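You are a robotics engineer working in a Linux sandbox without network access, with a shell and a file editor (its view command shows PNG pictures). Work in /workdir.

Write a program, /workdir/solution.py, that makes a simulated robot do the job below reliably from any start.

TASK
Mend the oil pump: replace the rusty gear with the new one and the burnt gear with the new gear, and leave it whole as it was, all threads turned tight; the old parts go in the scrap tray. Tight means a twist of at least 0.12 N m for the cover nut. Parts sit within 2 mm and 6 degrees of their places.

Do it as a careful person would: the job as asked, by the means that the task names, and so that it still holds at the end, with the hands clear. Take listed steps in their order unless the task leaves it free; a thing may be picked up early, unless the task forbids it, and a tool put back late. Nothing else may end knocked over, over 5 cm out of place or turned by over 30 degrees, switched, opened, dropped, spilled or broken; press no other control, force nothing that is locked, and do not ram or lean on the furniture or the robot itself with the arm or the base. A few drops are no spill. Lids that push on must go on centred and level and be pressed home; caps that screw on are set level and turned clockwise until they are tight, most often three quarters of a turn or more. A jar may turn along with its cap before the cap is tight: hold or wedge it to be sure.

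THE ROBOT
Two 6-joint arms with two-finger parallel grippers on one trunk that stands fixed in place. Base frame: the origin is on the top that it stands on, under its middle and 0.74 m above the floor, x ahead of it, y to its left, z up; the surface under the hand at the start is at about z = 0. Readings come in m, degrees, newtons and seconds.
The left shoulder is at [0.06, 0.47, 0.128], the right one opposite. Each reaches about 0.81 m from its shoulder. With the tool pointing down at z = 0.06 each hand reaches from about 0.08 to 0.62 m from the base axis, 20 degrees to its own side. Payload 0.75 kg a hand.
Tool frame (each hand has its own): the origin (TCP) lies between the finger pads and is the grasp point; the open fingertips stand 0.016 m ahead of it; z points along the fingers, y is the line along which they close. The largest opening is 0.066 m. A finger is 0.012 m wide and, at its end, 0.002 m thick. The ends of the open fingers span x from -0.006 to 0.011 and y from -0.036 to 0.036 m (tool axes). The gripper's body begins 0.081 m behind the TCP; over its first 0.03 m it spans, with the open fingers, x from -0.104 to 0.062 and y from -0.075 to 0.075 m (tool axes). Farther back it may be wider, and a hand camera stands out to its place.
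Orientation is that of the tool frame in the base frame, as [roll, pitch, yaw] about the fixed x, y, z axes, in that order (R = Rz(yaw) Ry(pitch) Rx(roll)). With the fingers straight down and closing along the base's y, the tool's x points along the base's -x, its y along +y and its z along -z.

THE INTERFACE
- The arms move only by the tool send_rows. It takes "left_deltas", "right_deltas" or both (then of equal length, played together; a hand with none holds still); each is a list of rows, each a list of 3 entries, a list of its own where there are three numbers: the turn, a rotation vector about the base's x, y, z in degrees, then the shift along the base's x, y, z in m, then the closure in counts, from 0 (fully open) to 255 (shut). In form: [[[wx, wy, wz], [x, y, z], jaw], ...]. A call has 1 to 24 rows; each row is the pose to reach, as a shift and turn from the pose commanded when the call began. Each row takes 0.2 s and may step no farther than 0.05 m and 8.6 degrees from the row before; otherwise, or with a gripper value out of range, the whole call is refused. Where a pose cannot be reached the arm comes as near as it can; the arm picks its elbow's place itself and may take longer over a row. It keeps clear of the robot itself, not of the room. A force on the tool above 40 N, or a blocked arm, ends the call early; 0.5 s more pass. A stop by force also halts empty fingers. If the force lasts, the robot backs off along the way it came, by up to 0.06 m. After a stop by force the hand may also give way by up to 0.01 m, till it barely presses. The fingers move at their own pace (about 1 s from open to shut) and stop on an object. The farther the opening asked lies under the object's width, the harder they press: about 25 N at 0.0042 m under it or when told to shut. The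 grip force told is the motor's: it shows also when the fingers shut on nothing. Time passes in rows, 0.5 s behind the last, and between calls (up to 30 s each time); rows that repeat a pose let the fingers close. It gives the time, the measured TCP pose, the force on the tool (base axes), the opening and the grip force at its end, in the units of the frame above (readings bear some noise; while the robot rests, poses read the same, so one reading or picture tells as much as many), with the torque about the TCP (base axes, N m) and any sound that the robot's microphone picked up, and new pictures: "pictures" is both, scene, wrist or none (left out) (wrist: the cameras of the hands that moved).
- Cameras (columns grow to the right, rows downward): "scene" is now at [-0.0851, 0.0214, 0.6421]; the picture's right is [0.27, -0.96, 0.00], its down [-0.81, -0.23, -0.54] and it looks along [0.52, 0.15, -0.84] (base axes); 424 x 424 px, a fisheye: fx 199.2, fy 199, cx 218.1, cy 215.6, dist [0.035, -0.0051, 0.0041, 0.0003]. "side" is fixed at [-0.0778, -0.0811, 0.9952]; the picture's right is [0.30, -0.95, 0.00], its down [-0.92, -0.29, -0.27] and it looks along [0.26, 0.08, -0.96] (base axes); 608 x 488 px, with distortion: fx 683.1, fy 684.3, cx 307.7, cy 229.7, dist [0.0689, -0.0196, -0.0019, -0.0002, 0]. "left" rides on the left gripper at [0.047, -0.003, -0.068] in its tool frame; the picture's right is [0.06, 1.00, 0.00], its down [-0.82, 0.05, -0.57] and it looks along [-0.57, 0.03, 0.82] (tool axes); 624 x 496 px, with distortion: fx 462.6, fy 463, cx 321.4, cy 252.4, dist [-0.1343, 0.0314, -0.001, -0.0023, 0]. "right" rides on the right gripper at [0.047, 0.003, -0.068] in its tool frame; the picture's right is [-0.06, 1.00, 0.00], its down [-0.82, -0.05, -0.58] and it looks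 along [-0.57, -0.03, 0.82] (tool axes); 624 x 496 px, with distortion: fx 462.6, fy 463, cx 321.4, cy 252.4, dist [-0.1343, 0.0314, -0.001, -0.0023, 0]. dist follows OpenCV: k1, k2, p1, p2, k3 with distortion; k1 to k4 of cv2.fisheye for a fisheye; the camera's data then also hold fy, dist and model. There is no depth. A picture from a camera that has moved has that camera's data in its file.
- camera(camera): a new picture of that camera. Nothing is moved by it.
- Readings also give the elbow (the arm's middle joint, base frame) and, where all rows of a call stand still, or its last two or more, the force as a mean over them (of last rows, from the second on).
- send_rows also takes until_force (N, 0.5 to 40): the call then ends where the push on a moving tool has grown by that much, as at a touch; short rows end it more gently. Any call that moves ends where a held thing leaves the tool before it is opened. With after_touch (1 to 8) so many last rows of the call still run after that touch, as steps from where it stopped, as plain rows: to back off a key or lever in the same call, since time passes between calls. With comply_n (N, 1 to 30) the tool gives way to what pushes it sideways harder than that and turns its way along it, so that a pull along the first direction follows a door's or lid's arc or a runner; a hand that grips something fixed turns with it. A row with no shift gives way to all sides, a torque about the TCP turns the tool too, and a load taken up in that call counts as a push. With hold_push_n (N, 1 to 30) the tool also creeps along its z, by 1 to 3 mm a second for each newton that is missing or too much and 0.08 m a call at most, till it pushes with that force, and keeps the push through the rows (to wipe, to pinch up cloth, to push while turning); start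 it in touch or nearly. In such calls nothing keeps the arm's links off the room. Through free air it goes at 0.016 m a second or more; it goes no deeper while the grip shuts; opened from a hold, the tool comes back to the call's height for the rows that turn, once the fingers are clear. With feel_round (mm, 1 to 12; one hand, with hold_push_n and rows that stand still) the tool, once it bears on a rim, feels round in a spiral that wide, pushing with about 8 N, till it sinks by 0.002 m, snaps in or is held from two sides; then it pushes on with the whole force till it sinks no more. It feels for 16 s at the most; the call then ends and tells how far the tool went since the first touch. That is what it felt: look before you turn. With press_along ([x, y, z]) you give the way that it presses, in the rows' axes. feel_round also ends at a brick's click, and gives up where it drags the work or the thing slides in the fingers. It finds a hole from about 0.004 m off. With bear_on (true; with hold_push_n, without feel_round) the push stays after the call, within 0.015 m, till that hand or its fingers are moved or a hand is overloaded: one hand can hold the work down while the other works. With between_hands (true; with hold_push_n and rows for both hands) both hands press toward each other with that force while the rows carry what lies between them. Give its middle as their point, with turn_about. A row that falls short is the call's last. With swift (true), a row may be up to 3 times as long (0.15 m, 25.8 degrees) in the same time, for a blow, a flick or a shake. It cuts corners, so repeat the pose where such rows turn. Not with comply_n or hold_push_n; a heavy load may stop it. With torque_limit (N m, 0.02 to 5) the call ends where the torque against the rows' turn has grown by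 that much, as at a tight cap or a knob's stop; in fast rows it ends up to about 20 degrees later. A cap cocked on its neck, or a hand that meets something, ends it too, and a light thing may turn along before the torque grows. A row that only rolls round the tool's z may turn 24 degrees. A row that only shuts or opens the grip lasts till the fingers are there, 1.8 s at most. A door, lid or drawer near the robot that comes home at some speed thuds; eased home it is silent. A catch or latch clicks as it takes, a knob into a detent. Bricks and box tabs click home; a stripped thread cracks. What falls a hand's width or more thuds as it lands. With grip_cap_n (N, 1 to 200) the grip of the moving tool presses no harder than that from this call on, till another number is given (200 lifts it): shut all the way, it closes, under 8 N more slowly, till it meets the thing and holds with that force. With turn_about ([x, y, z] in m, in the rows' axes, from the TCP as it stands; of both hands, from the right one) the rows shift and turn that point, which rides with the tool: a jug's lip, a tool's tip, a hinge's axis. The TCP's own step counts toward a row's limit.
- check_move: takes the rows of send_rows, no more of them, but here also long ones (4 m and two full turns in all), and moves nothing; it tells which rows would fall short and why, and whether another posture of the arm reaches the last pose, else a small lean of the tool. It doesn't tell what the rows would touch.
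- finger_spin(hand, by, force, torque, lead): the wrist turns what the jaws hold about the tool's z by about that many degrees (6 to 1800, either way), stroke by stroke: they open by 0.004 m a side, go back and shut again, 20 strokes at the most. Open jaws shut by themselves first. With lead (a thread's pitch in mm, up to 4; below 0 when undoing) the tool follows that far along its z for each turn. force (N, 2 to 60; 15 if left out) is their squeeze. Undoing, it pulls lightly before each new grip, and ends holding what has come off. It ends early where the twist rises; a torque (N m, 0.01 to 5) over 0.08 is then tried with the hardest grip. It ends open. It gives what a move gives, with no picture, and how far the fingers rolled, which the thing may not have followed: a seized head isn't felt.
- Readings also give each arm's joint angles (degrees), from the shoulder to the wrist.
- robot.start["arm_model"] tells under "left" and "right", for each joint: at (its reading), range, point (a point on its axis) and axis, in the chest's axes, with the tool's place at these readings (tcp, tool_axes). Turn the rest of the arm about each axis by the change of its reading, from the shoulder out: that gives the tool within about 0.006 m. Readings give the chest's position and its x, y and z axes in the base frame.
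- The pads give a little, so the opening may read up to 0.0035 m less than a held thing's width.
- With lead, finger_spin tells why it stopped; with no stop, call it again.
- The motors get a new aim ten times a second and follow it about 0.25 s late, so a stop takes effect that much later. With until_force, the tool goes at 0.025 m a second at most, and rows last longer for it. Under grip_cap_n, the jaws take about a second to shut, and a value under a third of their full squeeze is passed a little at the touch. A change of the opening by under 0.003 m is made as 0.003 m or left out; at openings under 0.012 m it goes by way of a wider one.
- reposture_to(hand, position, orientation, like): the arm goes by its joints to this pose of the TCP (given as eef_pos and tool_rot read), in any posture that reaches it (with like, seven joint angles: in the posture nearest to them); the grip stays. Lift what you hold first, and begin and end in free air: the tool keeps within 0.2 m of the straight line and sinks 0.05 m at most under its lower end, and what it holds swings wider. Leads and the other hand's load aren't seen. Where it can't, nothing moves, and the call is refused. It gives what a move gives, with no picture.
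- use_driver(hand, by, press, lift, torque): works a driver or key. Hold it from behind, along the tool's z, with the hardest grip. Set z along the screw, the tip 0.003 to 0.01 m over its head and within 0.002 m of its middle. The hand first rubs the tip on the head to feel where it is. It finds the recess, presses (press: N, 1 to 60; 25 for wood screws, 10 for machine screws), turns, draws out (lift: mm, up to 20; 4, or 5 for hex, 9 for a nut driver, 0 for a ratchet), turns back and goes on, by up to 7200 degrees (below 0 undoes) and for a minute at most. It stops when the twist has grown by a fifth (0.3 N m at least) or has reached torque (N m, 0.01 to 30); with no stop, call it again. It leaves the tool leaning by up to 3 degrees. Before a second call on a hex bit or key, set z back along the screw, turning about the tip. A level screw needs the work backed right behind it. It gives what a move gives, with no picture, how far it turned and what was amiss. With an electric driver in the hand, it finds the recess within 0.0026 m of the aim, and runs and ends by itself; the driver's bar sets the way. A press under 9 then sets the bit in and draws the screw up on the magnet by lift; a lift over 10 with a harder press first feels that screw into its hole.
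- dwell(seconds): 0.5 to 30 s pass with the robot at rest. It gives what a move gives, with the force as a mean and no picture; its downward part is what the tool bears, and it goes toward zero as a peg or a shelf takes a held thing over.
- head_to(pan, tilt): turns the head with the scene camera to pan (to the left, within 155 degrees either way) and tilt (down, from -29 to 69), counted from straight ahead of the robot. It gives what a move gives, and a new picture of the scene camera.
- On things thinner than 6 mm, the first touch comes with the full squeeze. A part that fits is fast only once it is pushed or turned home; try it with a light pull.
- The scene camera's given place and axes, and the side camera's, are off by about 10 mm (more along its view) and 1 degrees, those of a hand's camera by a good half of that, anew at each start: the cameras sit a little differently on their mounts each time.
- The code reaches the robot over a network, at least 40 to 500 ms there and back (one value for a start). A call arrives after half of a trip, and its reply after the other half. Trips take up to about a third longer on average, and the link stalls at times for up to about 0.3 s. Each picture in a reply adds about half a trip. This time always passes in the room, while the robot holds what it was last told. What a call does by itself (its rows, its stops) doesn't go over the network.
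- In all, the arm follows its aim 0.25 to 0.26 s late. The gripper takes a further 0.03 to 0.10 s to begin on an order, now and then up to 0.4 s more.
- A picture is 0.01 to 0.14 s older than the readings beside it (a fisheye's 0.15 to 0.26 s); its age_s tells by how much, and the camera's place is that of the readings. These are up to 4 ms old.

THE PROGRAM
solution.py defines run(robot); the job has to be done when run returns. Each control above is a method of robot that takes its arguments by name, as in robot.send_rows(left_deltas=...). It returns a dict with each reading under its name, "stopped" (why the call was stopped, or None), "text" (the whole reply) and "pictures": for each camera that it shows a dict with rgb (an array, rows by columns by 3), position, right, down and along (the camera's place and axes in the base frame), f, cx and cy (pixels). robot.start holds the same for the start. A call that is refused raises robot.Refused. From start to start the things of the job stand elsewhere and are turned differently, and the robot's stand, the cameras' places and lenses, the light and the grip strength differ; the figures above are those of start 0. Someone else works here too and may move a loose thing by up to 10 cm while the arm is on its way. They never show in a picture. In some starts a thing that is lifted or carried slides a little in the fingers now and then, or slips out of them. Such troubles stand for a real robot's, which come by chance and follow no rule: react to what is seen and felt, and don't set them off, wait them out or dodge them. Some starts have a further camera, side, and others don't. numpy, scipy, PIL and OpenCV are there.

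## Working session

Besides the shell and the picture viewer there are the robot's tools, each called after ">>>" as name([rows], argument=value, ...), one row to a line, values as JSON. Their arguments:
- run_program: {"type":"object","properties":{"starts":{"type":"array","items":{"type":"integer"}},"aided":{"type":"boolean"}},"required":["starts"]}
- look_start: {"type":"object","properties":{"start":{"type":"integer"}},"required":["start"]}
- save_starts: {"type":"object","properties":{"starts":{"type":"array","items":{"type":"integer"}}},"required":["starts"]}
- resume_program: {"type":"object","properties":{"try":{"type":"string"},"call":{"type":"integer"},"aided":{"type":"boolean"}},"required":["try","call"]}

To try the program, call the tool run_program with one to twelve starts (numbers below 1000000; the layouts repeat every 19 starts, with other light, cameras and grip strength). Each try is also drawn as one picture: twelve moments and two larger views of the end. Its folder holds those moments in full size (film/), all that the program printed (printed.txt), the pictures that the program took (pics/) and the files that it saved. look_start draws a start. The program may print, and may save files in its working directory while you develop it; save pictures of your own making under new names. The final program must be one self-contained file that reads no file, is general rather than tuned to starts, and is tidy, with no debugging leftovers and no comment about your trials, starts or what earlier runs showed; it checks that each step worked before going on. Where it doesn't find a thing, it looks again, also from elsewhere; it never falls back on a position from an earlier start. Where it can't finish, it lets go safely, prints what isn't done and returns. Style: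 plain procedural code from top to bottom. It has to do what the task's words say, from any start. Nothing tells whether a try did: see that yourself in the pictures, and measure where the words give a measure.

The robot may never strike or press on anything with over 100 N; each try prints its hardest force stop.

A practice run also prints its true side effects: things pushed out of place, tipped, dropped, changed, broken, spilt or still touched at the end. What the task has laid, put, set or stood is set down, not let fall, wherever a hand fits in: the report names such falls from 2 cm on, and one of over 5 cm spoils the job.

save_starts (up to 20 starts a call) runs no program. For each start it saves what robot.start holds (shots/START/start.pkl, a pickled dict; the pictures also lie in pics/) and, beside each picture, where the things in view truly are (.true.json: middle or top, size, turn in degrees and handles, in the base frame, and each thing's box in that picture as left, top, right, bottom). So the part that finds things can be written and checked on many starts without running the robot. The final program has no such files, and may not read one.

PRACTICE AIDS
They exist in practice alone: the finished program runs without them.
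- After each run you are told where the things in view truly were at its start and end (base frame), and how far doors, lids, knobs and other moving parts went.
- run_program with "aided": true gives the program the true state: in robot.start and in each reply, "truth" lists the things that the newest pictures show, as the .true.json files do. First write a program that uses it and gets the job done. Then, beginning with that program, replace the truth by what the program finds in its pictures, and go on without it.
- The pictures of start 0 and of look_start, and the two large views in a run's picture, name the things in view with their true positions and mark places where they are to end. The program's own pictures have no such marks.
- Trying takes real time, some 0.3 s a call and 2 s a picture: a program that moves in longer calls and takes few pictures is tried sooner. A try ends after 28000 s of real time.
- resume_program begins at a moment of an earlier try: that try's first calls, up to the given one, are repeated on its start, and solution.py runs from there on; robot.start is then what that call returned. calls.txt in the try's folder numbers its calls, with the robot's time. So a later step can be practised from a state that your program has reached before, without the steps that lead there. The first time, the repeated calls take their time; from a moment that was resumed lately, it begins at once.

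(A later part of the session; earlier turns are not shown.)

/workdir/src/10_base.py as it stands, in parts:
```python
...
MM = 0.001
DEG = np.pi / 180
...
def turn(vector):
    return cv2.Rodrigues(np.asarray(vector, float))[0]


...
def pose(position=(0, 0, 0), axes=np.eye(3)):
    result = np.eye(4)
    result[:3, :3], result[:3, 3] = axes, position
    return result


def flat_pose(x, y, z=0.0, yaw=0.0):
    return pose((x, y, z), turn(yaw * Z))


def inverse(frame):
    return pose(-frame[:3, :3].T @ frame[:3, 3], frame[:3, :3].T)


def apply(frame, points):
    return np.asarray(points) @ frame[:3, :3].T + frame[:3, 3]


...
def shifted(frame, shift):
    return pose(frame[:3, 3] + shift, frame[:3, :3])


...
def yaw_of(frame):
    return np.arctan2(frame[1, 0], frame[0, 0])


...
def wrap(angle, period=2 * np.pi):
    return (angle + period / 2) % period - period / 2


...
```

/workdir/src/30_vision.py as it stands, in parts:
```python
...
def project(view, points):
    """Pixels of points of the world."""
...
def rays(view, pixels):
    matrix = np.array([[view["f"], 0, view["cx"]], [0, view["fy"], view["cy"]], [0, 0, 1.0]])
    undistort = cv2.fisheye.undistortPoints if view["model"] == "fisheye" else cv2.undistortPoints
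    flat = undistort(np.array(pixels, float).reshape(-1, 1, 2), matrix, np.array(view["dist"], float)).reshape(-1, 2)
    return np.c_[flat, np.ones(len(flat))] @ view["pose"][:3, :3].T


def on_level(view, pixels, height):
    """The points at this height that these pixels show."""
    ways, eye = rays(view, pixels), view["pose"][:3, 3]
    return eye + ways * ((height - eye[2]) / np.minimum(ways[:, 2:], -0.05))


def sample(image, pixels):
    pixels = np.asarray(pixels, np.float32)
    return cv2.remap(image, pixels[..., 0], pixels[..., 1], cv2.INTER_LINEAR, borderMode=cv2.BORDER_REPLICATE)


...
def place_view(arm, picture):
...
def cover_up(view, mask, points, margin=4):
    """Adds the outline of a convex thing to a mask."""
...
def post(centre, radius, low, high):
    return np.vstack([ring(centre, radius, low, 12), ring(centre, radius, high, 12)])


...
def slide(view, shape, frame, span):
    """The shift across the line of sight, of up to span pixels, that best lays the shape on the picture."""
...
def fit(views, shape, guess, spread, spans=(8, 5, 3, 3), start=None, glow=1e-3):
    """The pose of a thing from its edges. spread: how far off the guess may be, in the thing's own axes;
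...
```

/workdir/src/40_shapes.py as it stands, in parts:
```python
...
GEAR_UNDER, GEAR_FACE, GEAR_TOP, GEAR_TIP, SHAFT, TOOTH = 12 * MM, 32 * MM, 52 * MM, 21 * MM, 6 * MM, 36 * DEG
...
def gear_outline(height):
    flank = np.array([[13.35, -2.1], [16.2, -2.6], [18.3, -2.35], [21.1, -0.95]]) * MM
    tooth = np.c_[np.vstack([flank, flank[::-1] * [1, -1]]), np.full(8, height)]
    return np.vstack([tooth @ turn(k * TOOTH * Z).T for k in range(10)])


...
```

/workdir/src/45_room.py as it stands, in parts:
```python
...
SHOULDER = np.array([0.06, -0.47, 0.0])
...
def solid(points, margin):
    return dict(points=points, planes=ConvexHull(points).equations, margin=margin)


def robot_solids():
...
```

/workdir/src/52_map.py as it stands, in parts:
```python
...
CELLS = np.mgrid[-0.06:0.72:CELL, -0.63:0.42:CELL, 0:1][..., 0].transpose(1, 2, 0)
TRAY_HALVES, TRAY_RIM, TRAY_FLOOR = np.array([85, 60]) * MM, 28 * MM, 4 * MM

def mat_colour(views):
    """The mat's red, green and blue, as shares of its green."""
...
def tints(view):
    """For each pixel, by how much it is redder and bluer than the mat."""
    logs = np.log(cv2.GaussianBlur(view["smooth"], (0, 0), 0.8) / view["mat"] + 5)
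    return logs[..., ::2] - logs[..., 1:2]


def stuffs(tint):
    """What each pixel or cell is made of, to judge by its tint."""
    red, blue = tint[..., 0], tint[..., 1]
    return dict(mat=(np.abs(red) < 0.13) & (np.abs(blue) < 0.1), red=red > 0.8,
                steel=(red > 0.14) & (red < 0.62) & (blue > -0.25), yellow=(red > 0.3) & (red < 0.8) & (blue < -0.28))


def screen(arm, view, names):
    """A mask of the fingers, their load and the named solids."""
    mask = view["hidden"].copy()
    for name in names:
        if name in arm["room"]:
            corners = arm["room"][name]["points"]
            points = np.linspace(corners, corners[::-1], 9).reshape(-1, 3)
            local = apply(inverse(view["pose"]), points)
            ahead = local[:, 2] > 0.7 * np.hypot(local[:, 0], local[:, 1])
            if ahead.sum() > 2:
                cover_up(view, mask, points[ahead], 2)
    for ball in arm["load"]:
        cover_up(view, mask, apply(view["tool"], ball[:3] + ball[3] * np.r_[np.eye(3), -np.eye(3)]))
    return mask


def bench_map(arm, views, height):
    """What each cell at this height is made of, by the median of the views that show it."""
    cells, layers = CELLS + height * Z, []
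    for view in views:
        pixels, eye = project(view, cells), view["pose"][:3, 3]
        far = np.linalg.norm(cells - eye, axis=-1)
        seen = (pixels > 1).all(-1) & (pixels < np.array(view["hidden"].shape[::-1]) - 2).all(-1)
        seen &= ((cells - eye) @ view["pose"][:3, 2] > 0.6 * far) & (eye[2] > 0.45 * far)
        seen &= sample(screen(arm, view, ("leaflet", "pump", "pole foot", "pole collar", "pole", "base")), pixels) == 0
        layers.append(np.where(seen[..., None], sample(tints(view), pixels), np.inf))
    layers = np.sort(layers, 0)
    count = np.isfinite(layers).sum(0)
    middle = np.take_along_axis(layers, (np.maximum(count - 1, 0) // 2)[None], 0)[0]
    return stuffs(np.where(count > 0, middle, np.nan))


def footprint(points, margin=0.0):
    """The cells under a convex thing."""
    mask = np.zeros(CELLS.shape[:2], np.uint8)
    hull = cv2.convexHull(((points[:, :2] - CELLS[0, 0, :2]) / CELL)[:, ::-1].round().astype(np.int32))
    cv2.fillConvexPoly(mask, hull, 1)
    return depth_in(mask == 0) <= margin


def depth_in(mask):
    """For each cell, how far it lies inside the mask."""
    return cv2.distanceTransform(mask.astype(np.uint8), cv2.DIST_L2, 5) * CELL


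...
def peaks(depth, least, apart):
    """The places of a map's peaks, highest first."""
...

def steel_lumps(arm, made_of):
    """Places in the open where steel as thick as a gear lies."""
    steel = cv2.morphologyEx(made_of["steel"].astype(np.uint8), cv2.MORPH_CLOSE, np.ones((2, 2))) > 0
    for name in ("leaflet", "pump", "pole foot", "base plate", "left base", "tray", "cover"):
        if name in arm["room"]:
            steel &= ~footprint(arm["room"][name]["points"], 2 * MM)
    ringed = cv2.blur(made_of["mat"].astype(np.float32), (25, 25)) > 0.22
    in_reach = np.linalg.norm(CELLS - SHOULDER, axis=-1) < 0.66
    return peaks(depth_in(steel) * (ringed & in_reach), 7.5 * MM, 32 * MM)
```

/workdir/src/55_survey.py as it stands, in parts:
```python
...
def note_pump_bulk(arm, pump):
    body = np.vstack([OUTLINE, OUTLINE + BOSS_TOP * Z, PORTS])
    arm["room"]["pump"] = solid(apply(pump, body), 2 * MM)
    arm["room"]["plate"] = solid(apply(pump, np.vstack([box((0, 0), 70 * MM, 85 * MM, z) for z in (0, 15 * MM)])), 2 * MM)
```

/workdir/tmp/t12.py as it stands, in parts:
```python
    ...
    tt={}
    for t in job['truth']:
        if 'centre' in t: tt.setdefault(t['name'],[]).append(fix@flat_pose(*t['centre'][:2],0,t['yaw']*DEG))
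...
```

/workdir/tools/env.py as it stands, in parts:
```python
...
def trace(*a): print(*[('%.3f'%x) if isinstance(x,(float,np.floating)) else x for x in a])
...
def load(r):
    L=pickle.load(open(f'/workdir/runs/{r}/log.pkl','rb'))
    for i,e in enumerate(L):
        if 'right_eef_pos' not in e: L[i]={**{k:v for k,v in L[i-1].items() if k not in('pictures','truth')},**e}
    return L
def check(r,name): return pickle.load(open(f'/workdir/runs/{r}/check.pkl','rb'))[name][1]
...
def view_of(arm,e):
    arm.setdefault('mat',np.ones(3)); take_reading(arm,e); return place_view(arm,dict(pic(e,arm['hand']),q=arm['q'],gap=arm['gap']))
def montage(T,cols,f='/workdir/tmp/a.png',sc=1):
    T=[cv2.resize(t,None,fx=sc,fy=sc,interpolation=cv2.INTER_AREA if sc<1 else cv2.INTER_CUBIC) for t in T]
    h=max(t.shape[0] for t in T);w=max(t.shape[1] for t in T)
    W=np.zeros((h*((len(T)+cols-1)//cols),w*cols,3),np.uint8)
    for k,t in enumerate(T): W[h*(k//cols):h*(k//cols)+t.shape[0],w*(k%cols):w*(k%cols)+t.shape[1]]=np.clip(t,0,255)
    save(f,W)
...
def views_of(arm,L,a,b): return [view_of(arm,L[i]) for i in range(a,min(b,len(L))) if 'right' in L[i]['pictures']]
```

View /workdir/tmp/a.png

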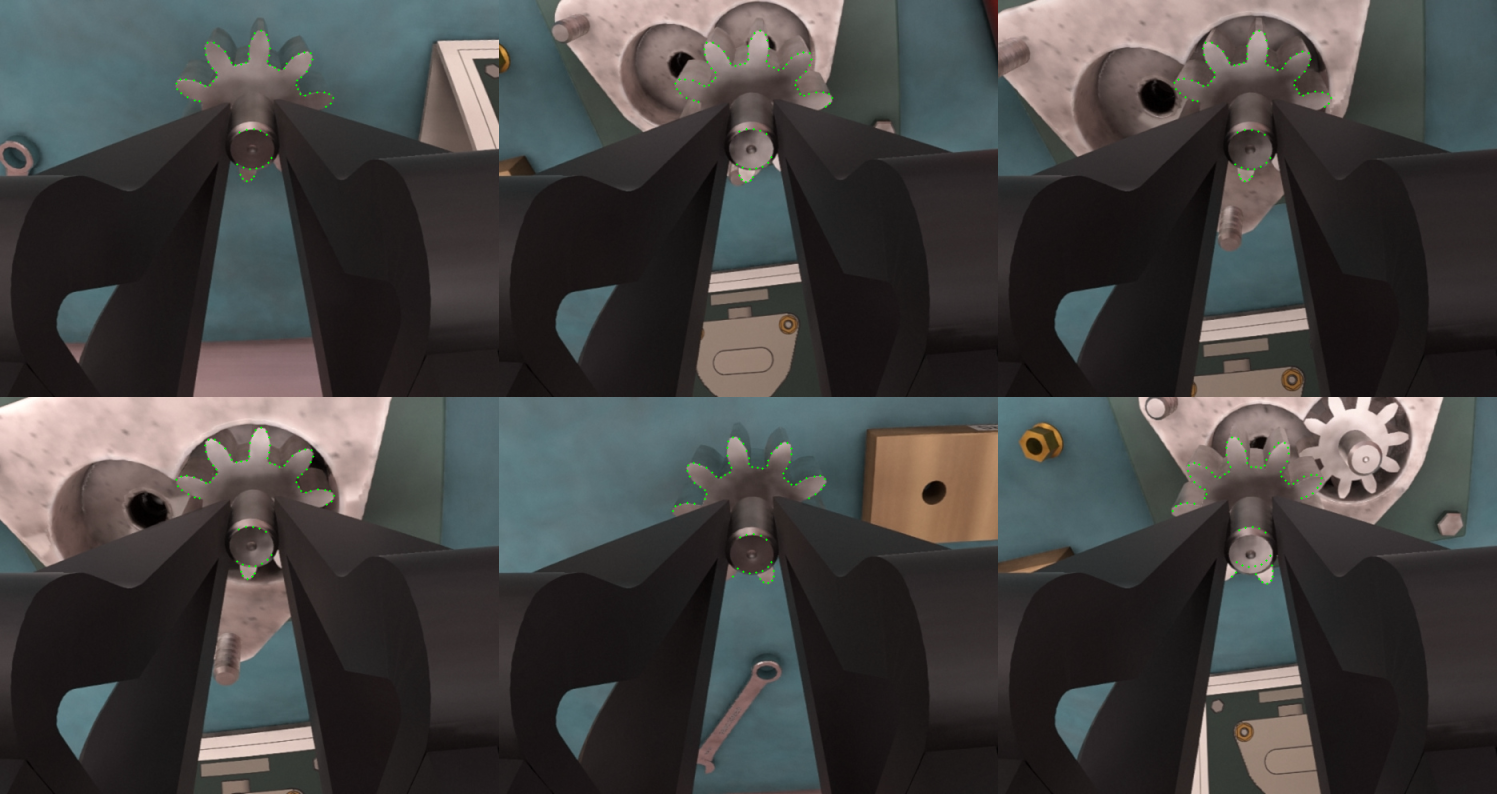

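```bash
cd /workdir && sed -i "s/    for t in job\['truth'\]:/    for t in job['truth']+L[0]['truth']:/" tmp/t12.py && python3 tmp/t12.py 017_start0 017_start6 017_start8 017_start12 017_start14
```

```text
017_start0 leaf 0.5328185328185329 138 [ 4.25 -0.78 -0.1 ] [ 1.95 -9.08 -4.47]
  tray [-0.44 -1.72] 0.15175706738994033 [95.43 67.67] t 0.36
  rack [-3.95  4.2 ] [79.5 31.5]
  lumps [np.float64(2.0), np.float64(304.0), np.float64(285.0), np.float64(272.0), np.float64(8.0), np.float64(165.0), np.float64(100.0), np.float64(486.0), np.float64(468.0), np.float64(452.0), np.float64(92.0), np.float64(445.0), np.float64(419.0), np.float64(413.0), np.float64(270.0), np.float64(81.0), np.float64(251.0), np.float64(334.0), np.float64(106.0), np.float64(223.0), np.float64(175.0)]
017_start6 leaf 0.3878116343490305 140 [ 3.85 -0.73 -0.21] [11.58  4.97  0.74]
  tray [-2.35 -6.12] 0.10466829457267345 [97.43 63.75] t 0.40
  rack [-2.76  0.63] [76.5 30. ]
  lumps [np.float64(271.0), np.float64(3.0), np.float64(388.0), np.float64(365.0), np.float64(344.0), np.float64(324.0), np.float64(307.0), np.float64(292.0), np.float64(271.0), np.float64(274.0), np.float64(280.0), np.float64(286.0), np.float64(211.0), np.float64(281.0), np.float64(4.0), np.float64(75.0), np.float64(184.0), np.float64(93.0), np.float64(105.0), np.float64(125.0), np.float64(144.0), np.float64(181.0), np.float64(240.0)]
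017_start8 leaf 0.3042071197411003 94 [ 3.19 -0.08  0.08] [ 9.16 -9.55 -0.62]
  tray [-0.72 -0.73] 0.4635140086062996 [98.08 62.89] t 0.38
  rack [-2.53  1.76] [76.5 31.5]
  lumps [np.float64(517.0), np.float64(491.0), np.float64(475.0), np.float64(462.0), np.float64(450.0), np.float64(441.0), np.float64(541.0), np.float64(4.0), np.float64(5.0), np.float64(294.0), np.float64(433.0), np.float64(447.0), np.float64(175.0), np.float64(284.0), np.float64(431.0), np.float64(382.0), np.float64(414.0), np.float64(300.0), np.float64(268.0), np.float64(160.0), np.float64(267.0)]
017_start12 leaf 0.5058365758754864 130 [ 5.6  -0.47  0.28] [14.7  -1.87 -0.64]
  tray [ 0.03 -2.12] 0.5629212097089199 [97.03 63.31] t 0.40
  rack [-3.1  -0.73] [76.81 32.42]
  lumps [np.float64(6.0), np.float64(479.0), np.float64(462.0), np.float64(448.0), np.float64(436.0), np.float64(426.0), np.float64(418.0), np.float64(413.0), np.float64(411.0), np.float64(411.0), np.float64(414.0), np.float64(420.0), np.float64(428.0), np.float64(437.0), np.float64(315.0), np.float64(312.0), np.float64(312.0), np.float64(8.0), np.float64(330.0), np.float64(441.0), np.float64(167.0), np.float64(325.0), np.float64(83.0), np.float64(110.0), np.float64(139.0), np.float64(282.0), np.float64(318.0), np.float64(291.0), np.float64(231.0), np.float64(270.0), np.float64(291.0)]
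017_start14 leaf 0.5373134328358209 144 [ 5.43 -0.1  -0.23] [-7.63  2.36 -1.57]
  tray [ 1.33 -2.72] -2.4136791421966666 [95.76 70.21] t 0.38
  rack [-0.53  0.03] [77.01 30.87]
  lumps [np.float64(361.0), np.float64(453.0), np.float64(429.0), np.float64(314.0), np.float64(300.0), np.float64(295.0), np.float64(407.0), np.float64(387.0), np.float64(336.0), np.float64(7.0), np.float64(240.0), np.float64(291.0), np.float64(8.0), np.float64(99.0), np.float64(143.0), np.float64(295.0), np.float64(317.0), np.float64(308.0), np.float64(207.0), np.float64(228.0), np.float64(298.0), np.float64(287.0), np.float64(236.0), np.float64(184.0), np.float64(208.0), np.float64(245.0), np.float64(270.0)]
```

View /workdir/tmp/a.png

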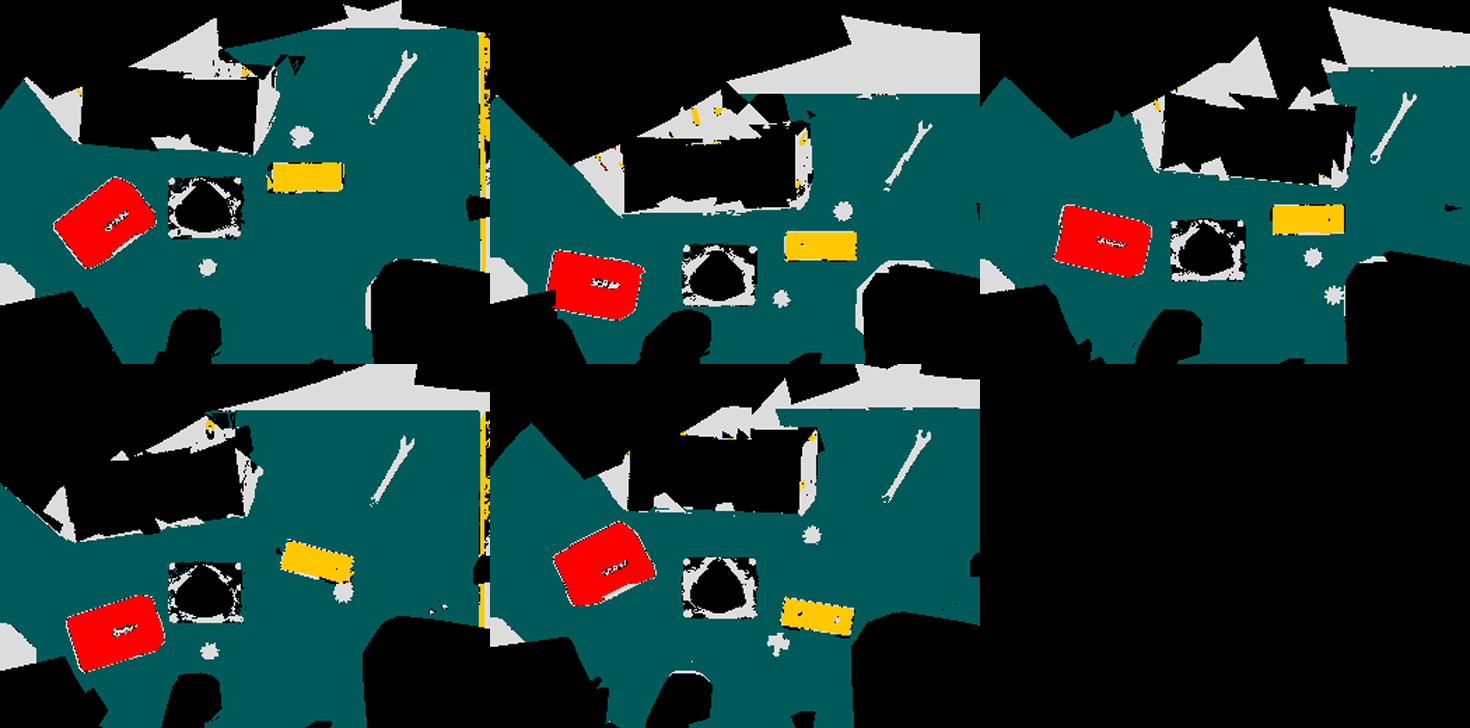

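```bash
cd /workdir && python3 - <<'E'
s=open('src/45_room.py').read()
s=s.replace("planes=ConvexHull(points).equations,","planes=np.unique(ConvexHull(points).equations.round(5), axis=0),")
open('src/45_room.py','w').write(s)
s=open('src/52_map.py').read()
a=s.index('def screen'); b=s.index('def bench_map')
s=s[:a]+'''def screen(arm, view, names):
    """A mask of the fingers, their load and the named solids."""
    rows, columns = view["hidden"].shape
    ways = rays(view, np.mgrid[2:columns:4, 2:rows:4].reshape(2, -1).T - 0.5)
    hit = np.zeros(len(ways), bool)
    for planes in (arm["room"][name]["planes"] for name in names if name in arm["room"]):
        slopes = ways @ planes[:, :3].T + 1e-12
        meets = (3 * MM - planes @ view["pose"][:, 3]) / slopes
        hit |= np.where(slopes < 0, meets, 0).max(1) < np.where(slopes > 0, meets, np.inf).min(1)
    mask = cv2.resize(hit.reshape(-1, len(range(2, rows, 4))).T.astype(np.uint8), (columns, rows)) | view["hidden"]
    for ball in arm["load"]:
        cover_up(view, mask, apply(view["tool"], ball[:3] + ball[3] * np.r_[np.eye(3), -np.eye(3)]))
    return mask


'''+s[b:]
s=s.replace('''screen(arm, view, ("leaflet", "pump", "pole foot", "pole collar", "pole", "base"))''','screen(arm, view, TALL)')
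s=s.replace("TRAY_HALVES, TRAY_RIM",'TALL = ("leaflet", "pump", "pole foot", "pole collar", "pole", "base", "left base")\nTRAY_HALVES, TRAY_RIM',1)
a=s.index('def steel_lumps')
s=s[:a]+'''def steel_lumps(arm, made_of):
    """Places in the open where a lump of steel as large as a gear lies."""
    steel = made_of["steel"].copy()
    for name in ("leaflet", "plate", "pole foot", "base plate", "tray", "cover"):
        if name in arm["room"]:
            steel &= ~footprint(arm["room"][name]["points"], 3 * MM)
    lump = cv2.blur(steel.astype(np.float32), (27, 27)) < 0.4
    in_reach = np.linalg.norm(CELLS - SHOULDER, axis=-1) < 0.66
    return peaks(depth_in(steel) * (lump & in_reach), 8.8 * MM, 35 * MM)


'''
open('src/52_map.py','w').write(s)
E
cat > src/57_parts.py <<'E'
# ---------------------------------------------------------------- how a loose part lies

def gear_pieces():
    teeth = np.concatenate([gear_outline(z).reshape(10, 8, 3) for z in (GEAR_UNDER, GEAR_FACE)], 1)
    return [*teeth, post((0, 0), 13.5 * MM, GEAR_UNDER, GEAR_FACE), post((0, 0), SHAFT, 0.4 * MM, GEAR_TOP - 0.4 * MM)]


# pieces: convex parts of the body; middle: height of its middle; rests: the tilts at which it can lie;
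# stuff: what it is made of; period: the turn after which it looks the same
GEAR = dict(shape=gear_shape, pieces=gear_pieces(), middle=22 * MM, size=32 * MM, rests=(39, 90, 128), stuff="steel", period=TOOTH)


def resting(kind, x, y, azimuth, tilt, spin):
    """The pose of a part that lies on the bench with its middle over x, y and its axis tilted toward azimuth."""
    axes = turn(azimuth * Z) @ turn(tilt * Y) @ turn(spin * Z)
    lowest = (np.vstack(kind["pieces"]) @ axes[2]).min()
    return pose((x - kind["middle"] * axes[0, 2], y - kind["middle"] * axes[1, 2], -lowest), axes)


def evidence(arm, view, kind, place):
    """A small picture round a place: 1 where it shows the part's stuff, -1 where it shows the mat, else 0."""
    tint = tints(view)
    made_of = stuffs(tint)
    score = np.clip((tint[..., 0] - 0.13) / 0.08, -1, 1) * (screen(arm, view, (*TALL, "plate", "base plate", "cover")) == 0)
    score[(score > 0) & (made_of["red"] | (made_of["yellow"] != (kind["stuff"] == "yellow")))] = 0
    centre = project(view, place)
    scale = 1.5 * kind["size"] * view["f"] / np.linalg.norm(place - view["pose"][:3, 3]) / 64
    pixels = centre + (np.mgrid[0:128, 0:128].transpose(2, 1, 0) - 64) * scale
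    inside = ((pixels >= 0) & (pixels < score.shape[::-1])).all(-1)
    return dict(view=view, centre=centre, scale=scale, pixels=pixels, score=sample(score.astype(np.float32), pixels) * inside)


def match(clues, kind, frame):
    """How much of the part's stuff, less the mat, lies within its outline at this pose, and that outline's area."""
    total, area, ends = 0.0, 0, np.cumsum([len(piece) for piece in kind["pieces"]])[:-1]
    for clue in clues:
        pixels = (project(clue["view"], apply(frame, np.vstack(kind["pieces"]))) - clue["centre"]) / clue["scale"] + 64
        mask = np.zeros((128, 128), np.uint8)
        for piece in np.split((16 * pixels).astype(np.int32), ends):
            cv2.fillConvexPoly(mask, cv2.convexHull(piece), 1, shift=4)
        total, area = total + cv2.mean(clue["score"], mask)[0] * mask.sum(), area + int(mask.sum())
    return total, area


def climb(score, values, steps, rounds):
    """Pattern search for the values with the highest score."""
    best = score(values)
    for _ in range(rounds):
        for _ in range(4):
            before = best
            for step in (*np.diag(steps), *-np.diag(steps)):
                trial = score(values + step) if step.any() else best
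                if trial > best:
                    best, values = trial, values + step
            if best == before:
                break
        steps = steps / 2
    return best, values


def centred(arm, views, kind, place):
    """The middle of the part's stuff near a place; None if there is too little of it."""
    for _ in range(3):
        points = []
        for clue in (evidence(arm, view, kind, place) for view in views):
            near = (clue["score"] > 0.5) & (np.hypot(*(np.mgrid[0:128, 0:128] - 64)) < 56)
            if near.sum() > 350:
                points.append(on_level(clue["view"], [clue["pixels"][near].mean(0)], place[2])[0])
        if not points:
            return None
        place = np.mean(points, 0)
    return place


def standing_pose(views, kind, place):
    """The pose of a part that stands upright near a place, from its edges; None if it does not."""
    fits = []
    for spin in np.arange(3) * kind["period"] / 3:
        guess = flat_pose(place[0], place[1], 0, spin)
        start = shifted(guess, slide(views[0], kind["shape"], guess, 30))
        start = flat_pose(*on_level(views[0], project(views[0], [apply(start, kind["middle"] * Z)]), kind["middle"])[0, :2], 0, spin)
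        fits.append(fit(views, kind["shape"], start, [0.004, 0.004, 0.0005, 0.002, 0.002, 0.3], glow=1))
    best = max(fits, key=lambda found: found["share"])
    trace("standing", best["share"], best["count"])
    return flat_pose(*best["pose"][:2, 3], 0, yaw_of(best["pose"])) if best["share"] > 0.7 and best["count"] > 40 else None


def lying_pose(arm, views, kind, place):
    """The pose of a part that has fallen over near a place, from its outlines; None if nothing there has its shape."""
    clues = [evidence(arm, view, kind, place) for view in views]
    step = kind["size"] / 12

    def score(values):
        return match(clues, kind, resting(kind, *values))[0]

    tries = []
    for tilt in np.array(kind["rests"]) * DEG:
        starts = sorted((np.r_[place[:2], azimuth * DEG, tilt, spin * kind["period"]]
                         for azimuth in range(0, 360, 20) for spin in (0, 0.5)), key=score)
        first = starts[-1]
        other = next(values for values in starts[::-1] if abs(wrap(values[2] - first[2])) > 70 * DEG)
        tries += [climb(score, values, np.array([step, step, 10 * DEG, 0, kind["period"] / 4]), 2) for values in (first, other)]
    tries.sort(key=lambda entry: -entry[0])
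    values = climb(score, tries[0][1], np.array([step / 2, step / 2, 4 * DEG, 3 * DEG, kind["period"] / 8]), 3)[1]
    total, area = match(clues, kind, resting(kind, *values))
    trace("lying", values[2:] / DEG, total / area, [(int(t[0]), int(t[1][3] / DEG)) for t in tries[:3]])
    return resting(kind, *values) if total > 0.55 * area else None


E
cat > tmp/t13.py <<'E'
exec(open('/workdir/tools/env.py').read())
import time
T=[]
for r,a,b in (('017_start0',46,50),('017_start0',50,99),('016_start0',38,42),('016_start0',42,48),('016_start19',38,47),('017_start12',46,51),('017_start12',51,58),('017_start14',46,50),('017_start14',50,57),('017_start8',46,51),('017_start6',50,99)):
    L=load(r); job=check(r,'cal'); arm=job['arm']; pump=job['pump']
    if 'room' not in arm: arm.update(room=robot_solids(),load=np.zeros((0,4))); note_pump_bulk(arm,pump)
    arm['mat']=mat_colour(views_of(arm,L,5,30)); V=views_of(arm,L,a,b)
    c=np.array([t for t in job['truth'] if t['name']=='pump cover'][0]['centre'])-[0.006,0,0]; fix=pump@inverse(flat_pose(c[0],c[1]))
    t=min((t for t in job['truth'] if t['name']=='new gear'),key=lambda t:np.linalg.norm(apply(fix,t['centre'])[:2]-V[0]['tool'][:2,3]))
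    g=apply(fix,t['centre']); t0=time.time()
    p=centred(arm,V,GEAR,np.r_[g[:2]+[0.008,-0.006],0.024]); print(r,len(V),t['tilt'],t['yaw'],(p-g)*1e3)
    f=standing_pose(V,GEAR,p)
    if f is None: f=lying_pose(arm,V,GEAR,p)
    print('   err',(apply(f,0.026*Z)-g)*1e3,'%.1fs'%(time.time()-t0))
    for v in V[:2]:
        c=evidence(arm,v,GEAR,p); im=cv2.resize(sample(v['rgb'],c['pixels']),None,fx=2,fy=2)
        for pc in GEAR['pieces']: cv2.polylines(im,[cv2.convexHull((((project(v,apply(f,pc))-c['centre'])/c['scale']+64)*2+.5).astype(np.int32))],True,(0,255,0),1)
        T.append(im)
montage(T,6)
E
python3 tmp/t13.py; python3 tmp/t12.py 017_start0 017_start6 017_start8 017_start12 017_start14 | grep lumps | sed 's/np.float64//g' ; python3 tmp/t13.py >/dev/null
```

```text
017_start0 2 0 170.0 [ 1.86  2.45 -2.  ]
standing 0.997 295
   err [0.17 1.18 0.  ] 0.8s
017_start0 2 128 92.0 [-3.8  -1.26  4.  ]
standing 0.177 52
lying [  4.   126.5   19.12] 0.884 [(4714, 128), (4237, 128), (4224, 39)]
   err [-1.93 -1.03  0.02] 1.1s
016_start0 2 128 92.0 [-7.42 -2.73  4.  ]
standing 0.233 71
lying [ 20.   128.    -1.12] 0.847 [(4360, 128), (4290, 39), (4171, 39)]
   err [-3.46 -0.99  0.49] 0.6s
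016_start0 3 128 92.0 [-5.87 -0.83  4.  ]
standing 0.182 84
lying [  5.   128.    20.25] 0.882 [(7100, 128), (6701, 39), (6458, 39)]
   err [-2.73 -0.89  0.42] 0.9s
016_start19 4 128 92.0 [-6.42 -1.79  4.  ]
standing 0.191 119
lying [  6.   127.25  20.25] 0.885 [(9363, 128), (8709, 39), (8448, 128)]
   err [-2.92 -1.46  0.2 ] 1.1s
017_start12 2 39 83.0 [2.58 1.6  1.  ]
standing 0.276 83
lying [339.   131.     2.25] 0.750 [(3980, 128), (3969, 39), (3931, 39)]
   err [ 5.07 -1.14 -1.68] 1.2s
017_start12 3 39 83.0 [4.56 0.61 1.  ]
standing 0.154 69
lying [176.   37.5  13.5] 0.862 [(7041, 39), (6613, 128), (6372, 39)]
   err [0.8  0.11 0.86] 1.7s
017_start14 2 90 -103.0 [ 2.88 -2.62  4.  ]
standing 0.207 61
lying [166.  93.  18.] 0.869 [(4306, 90), (3946, 90), (3716, 128)]
   err [ 0.34 -0.65  0.65] 1.3s
017_start14 3 90 -103.0 [ 3.36 -1.21  4.  ]
standing 0.182 81
lying [167.    89.25  19.12] 0.857 [(6531, 90), (5844, 90), (5436, 128)]
   err [-0.54 -0.64  0.65] 1.5s
017_start8 2 0 -149.0 [ 1.69 -1.36 -2.  ]
standing 0.990 306
   err [-0.49  0.71  0.  ] 0.7s
017_start6 2 0 -165.0 [ 0.6  -1.28 -2.  ]
standing 0.962 281
   err [-0.82 -1.28  0.  ] 0.8s
  lumps [(5.0), (5.0), (324.0), (256.0), (272.0), (488.0), (469.0), (452.0), (423.0), (225.0)]
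  lumps [(3.0), (334.0), (2.0), (405.0)]
  lumps [(1.0), (1.0), (523.0), (381.0)]
  lumps [(3.0), (436.0), (6.0), (316.0), (313.0), (312.0), (326.0), (322.0), (440.0)]
  lumps [(5.0), (291.0), (6.0), (308.0)]
```

View /workdir/tmp/a.png

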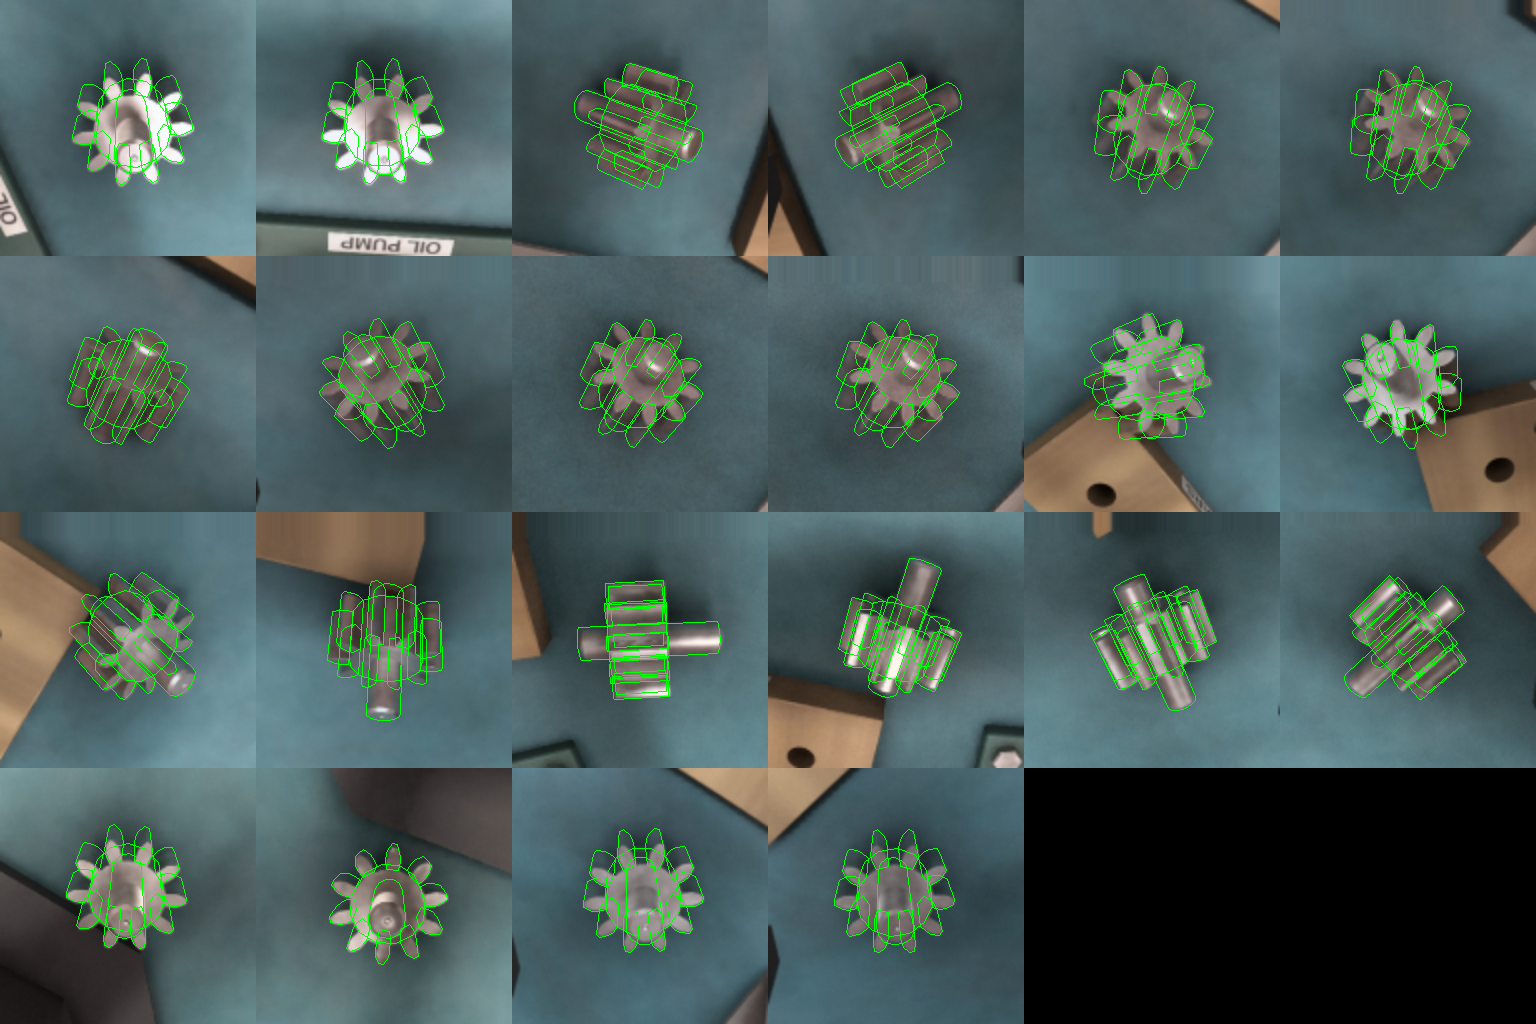

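```bash
cd /workdir && cat > tmp/t14.py <<'E'
exec(open('/workdir/tools/env.py').read())
L=load('011_start2'); job=check('011_start2','empty'); arm=job['arm']
idx=[i for i,e in enumerate(L) if 'right' in e['pictures']]; print(idx)
V=[view_of(arm,L[i]) for i in idx]; arm['mat']=mat_colour(V); T=[]
for k in (1,3,4,12,19,20,25):
    v=place_view(arm,V[k]); m=stuffs(tints(v)); im=np.zeros_like(v['rgb'])
    for n,c in (('mat',(0,90,90)),('red',(255,0,0)),('steel',(220,220,220)),('yellow',(255,200,0))): im[m[n]]=c
    T+=[v['rgb'],im]
montage(T[:12],4,sc=0.6)
E
python3 tmp/t14.py
```

```text
[16, 18, 25, 27, 29, 31, 33, 35, 37, 39, 41, 44, 55, 57, 64, 66, 68, 70, 72, 74, 76, 78, 80, 83, 86, 88, 90, 92, 94, 97, 99, 101, 103, 105, 107, 109, 111, 113, 115, 117, 119, 121, 123, 125, 127, 129, 131, 133]
```

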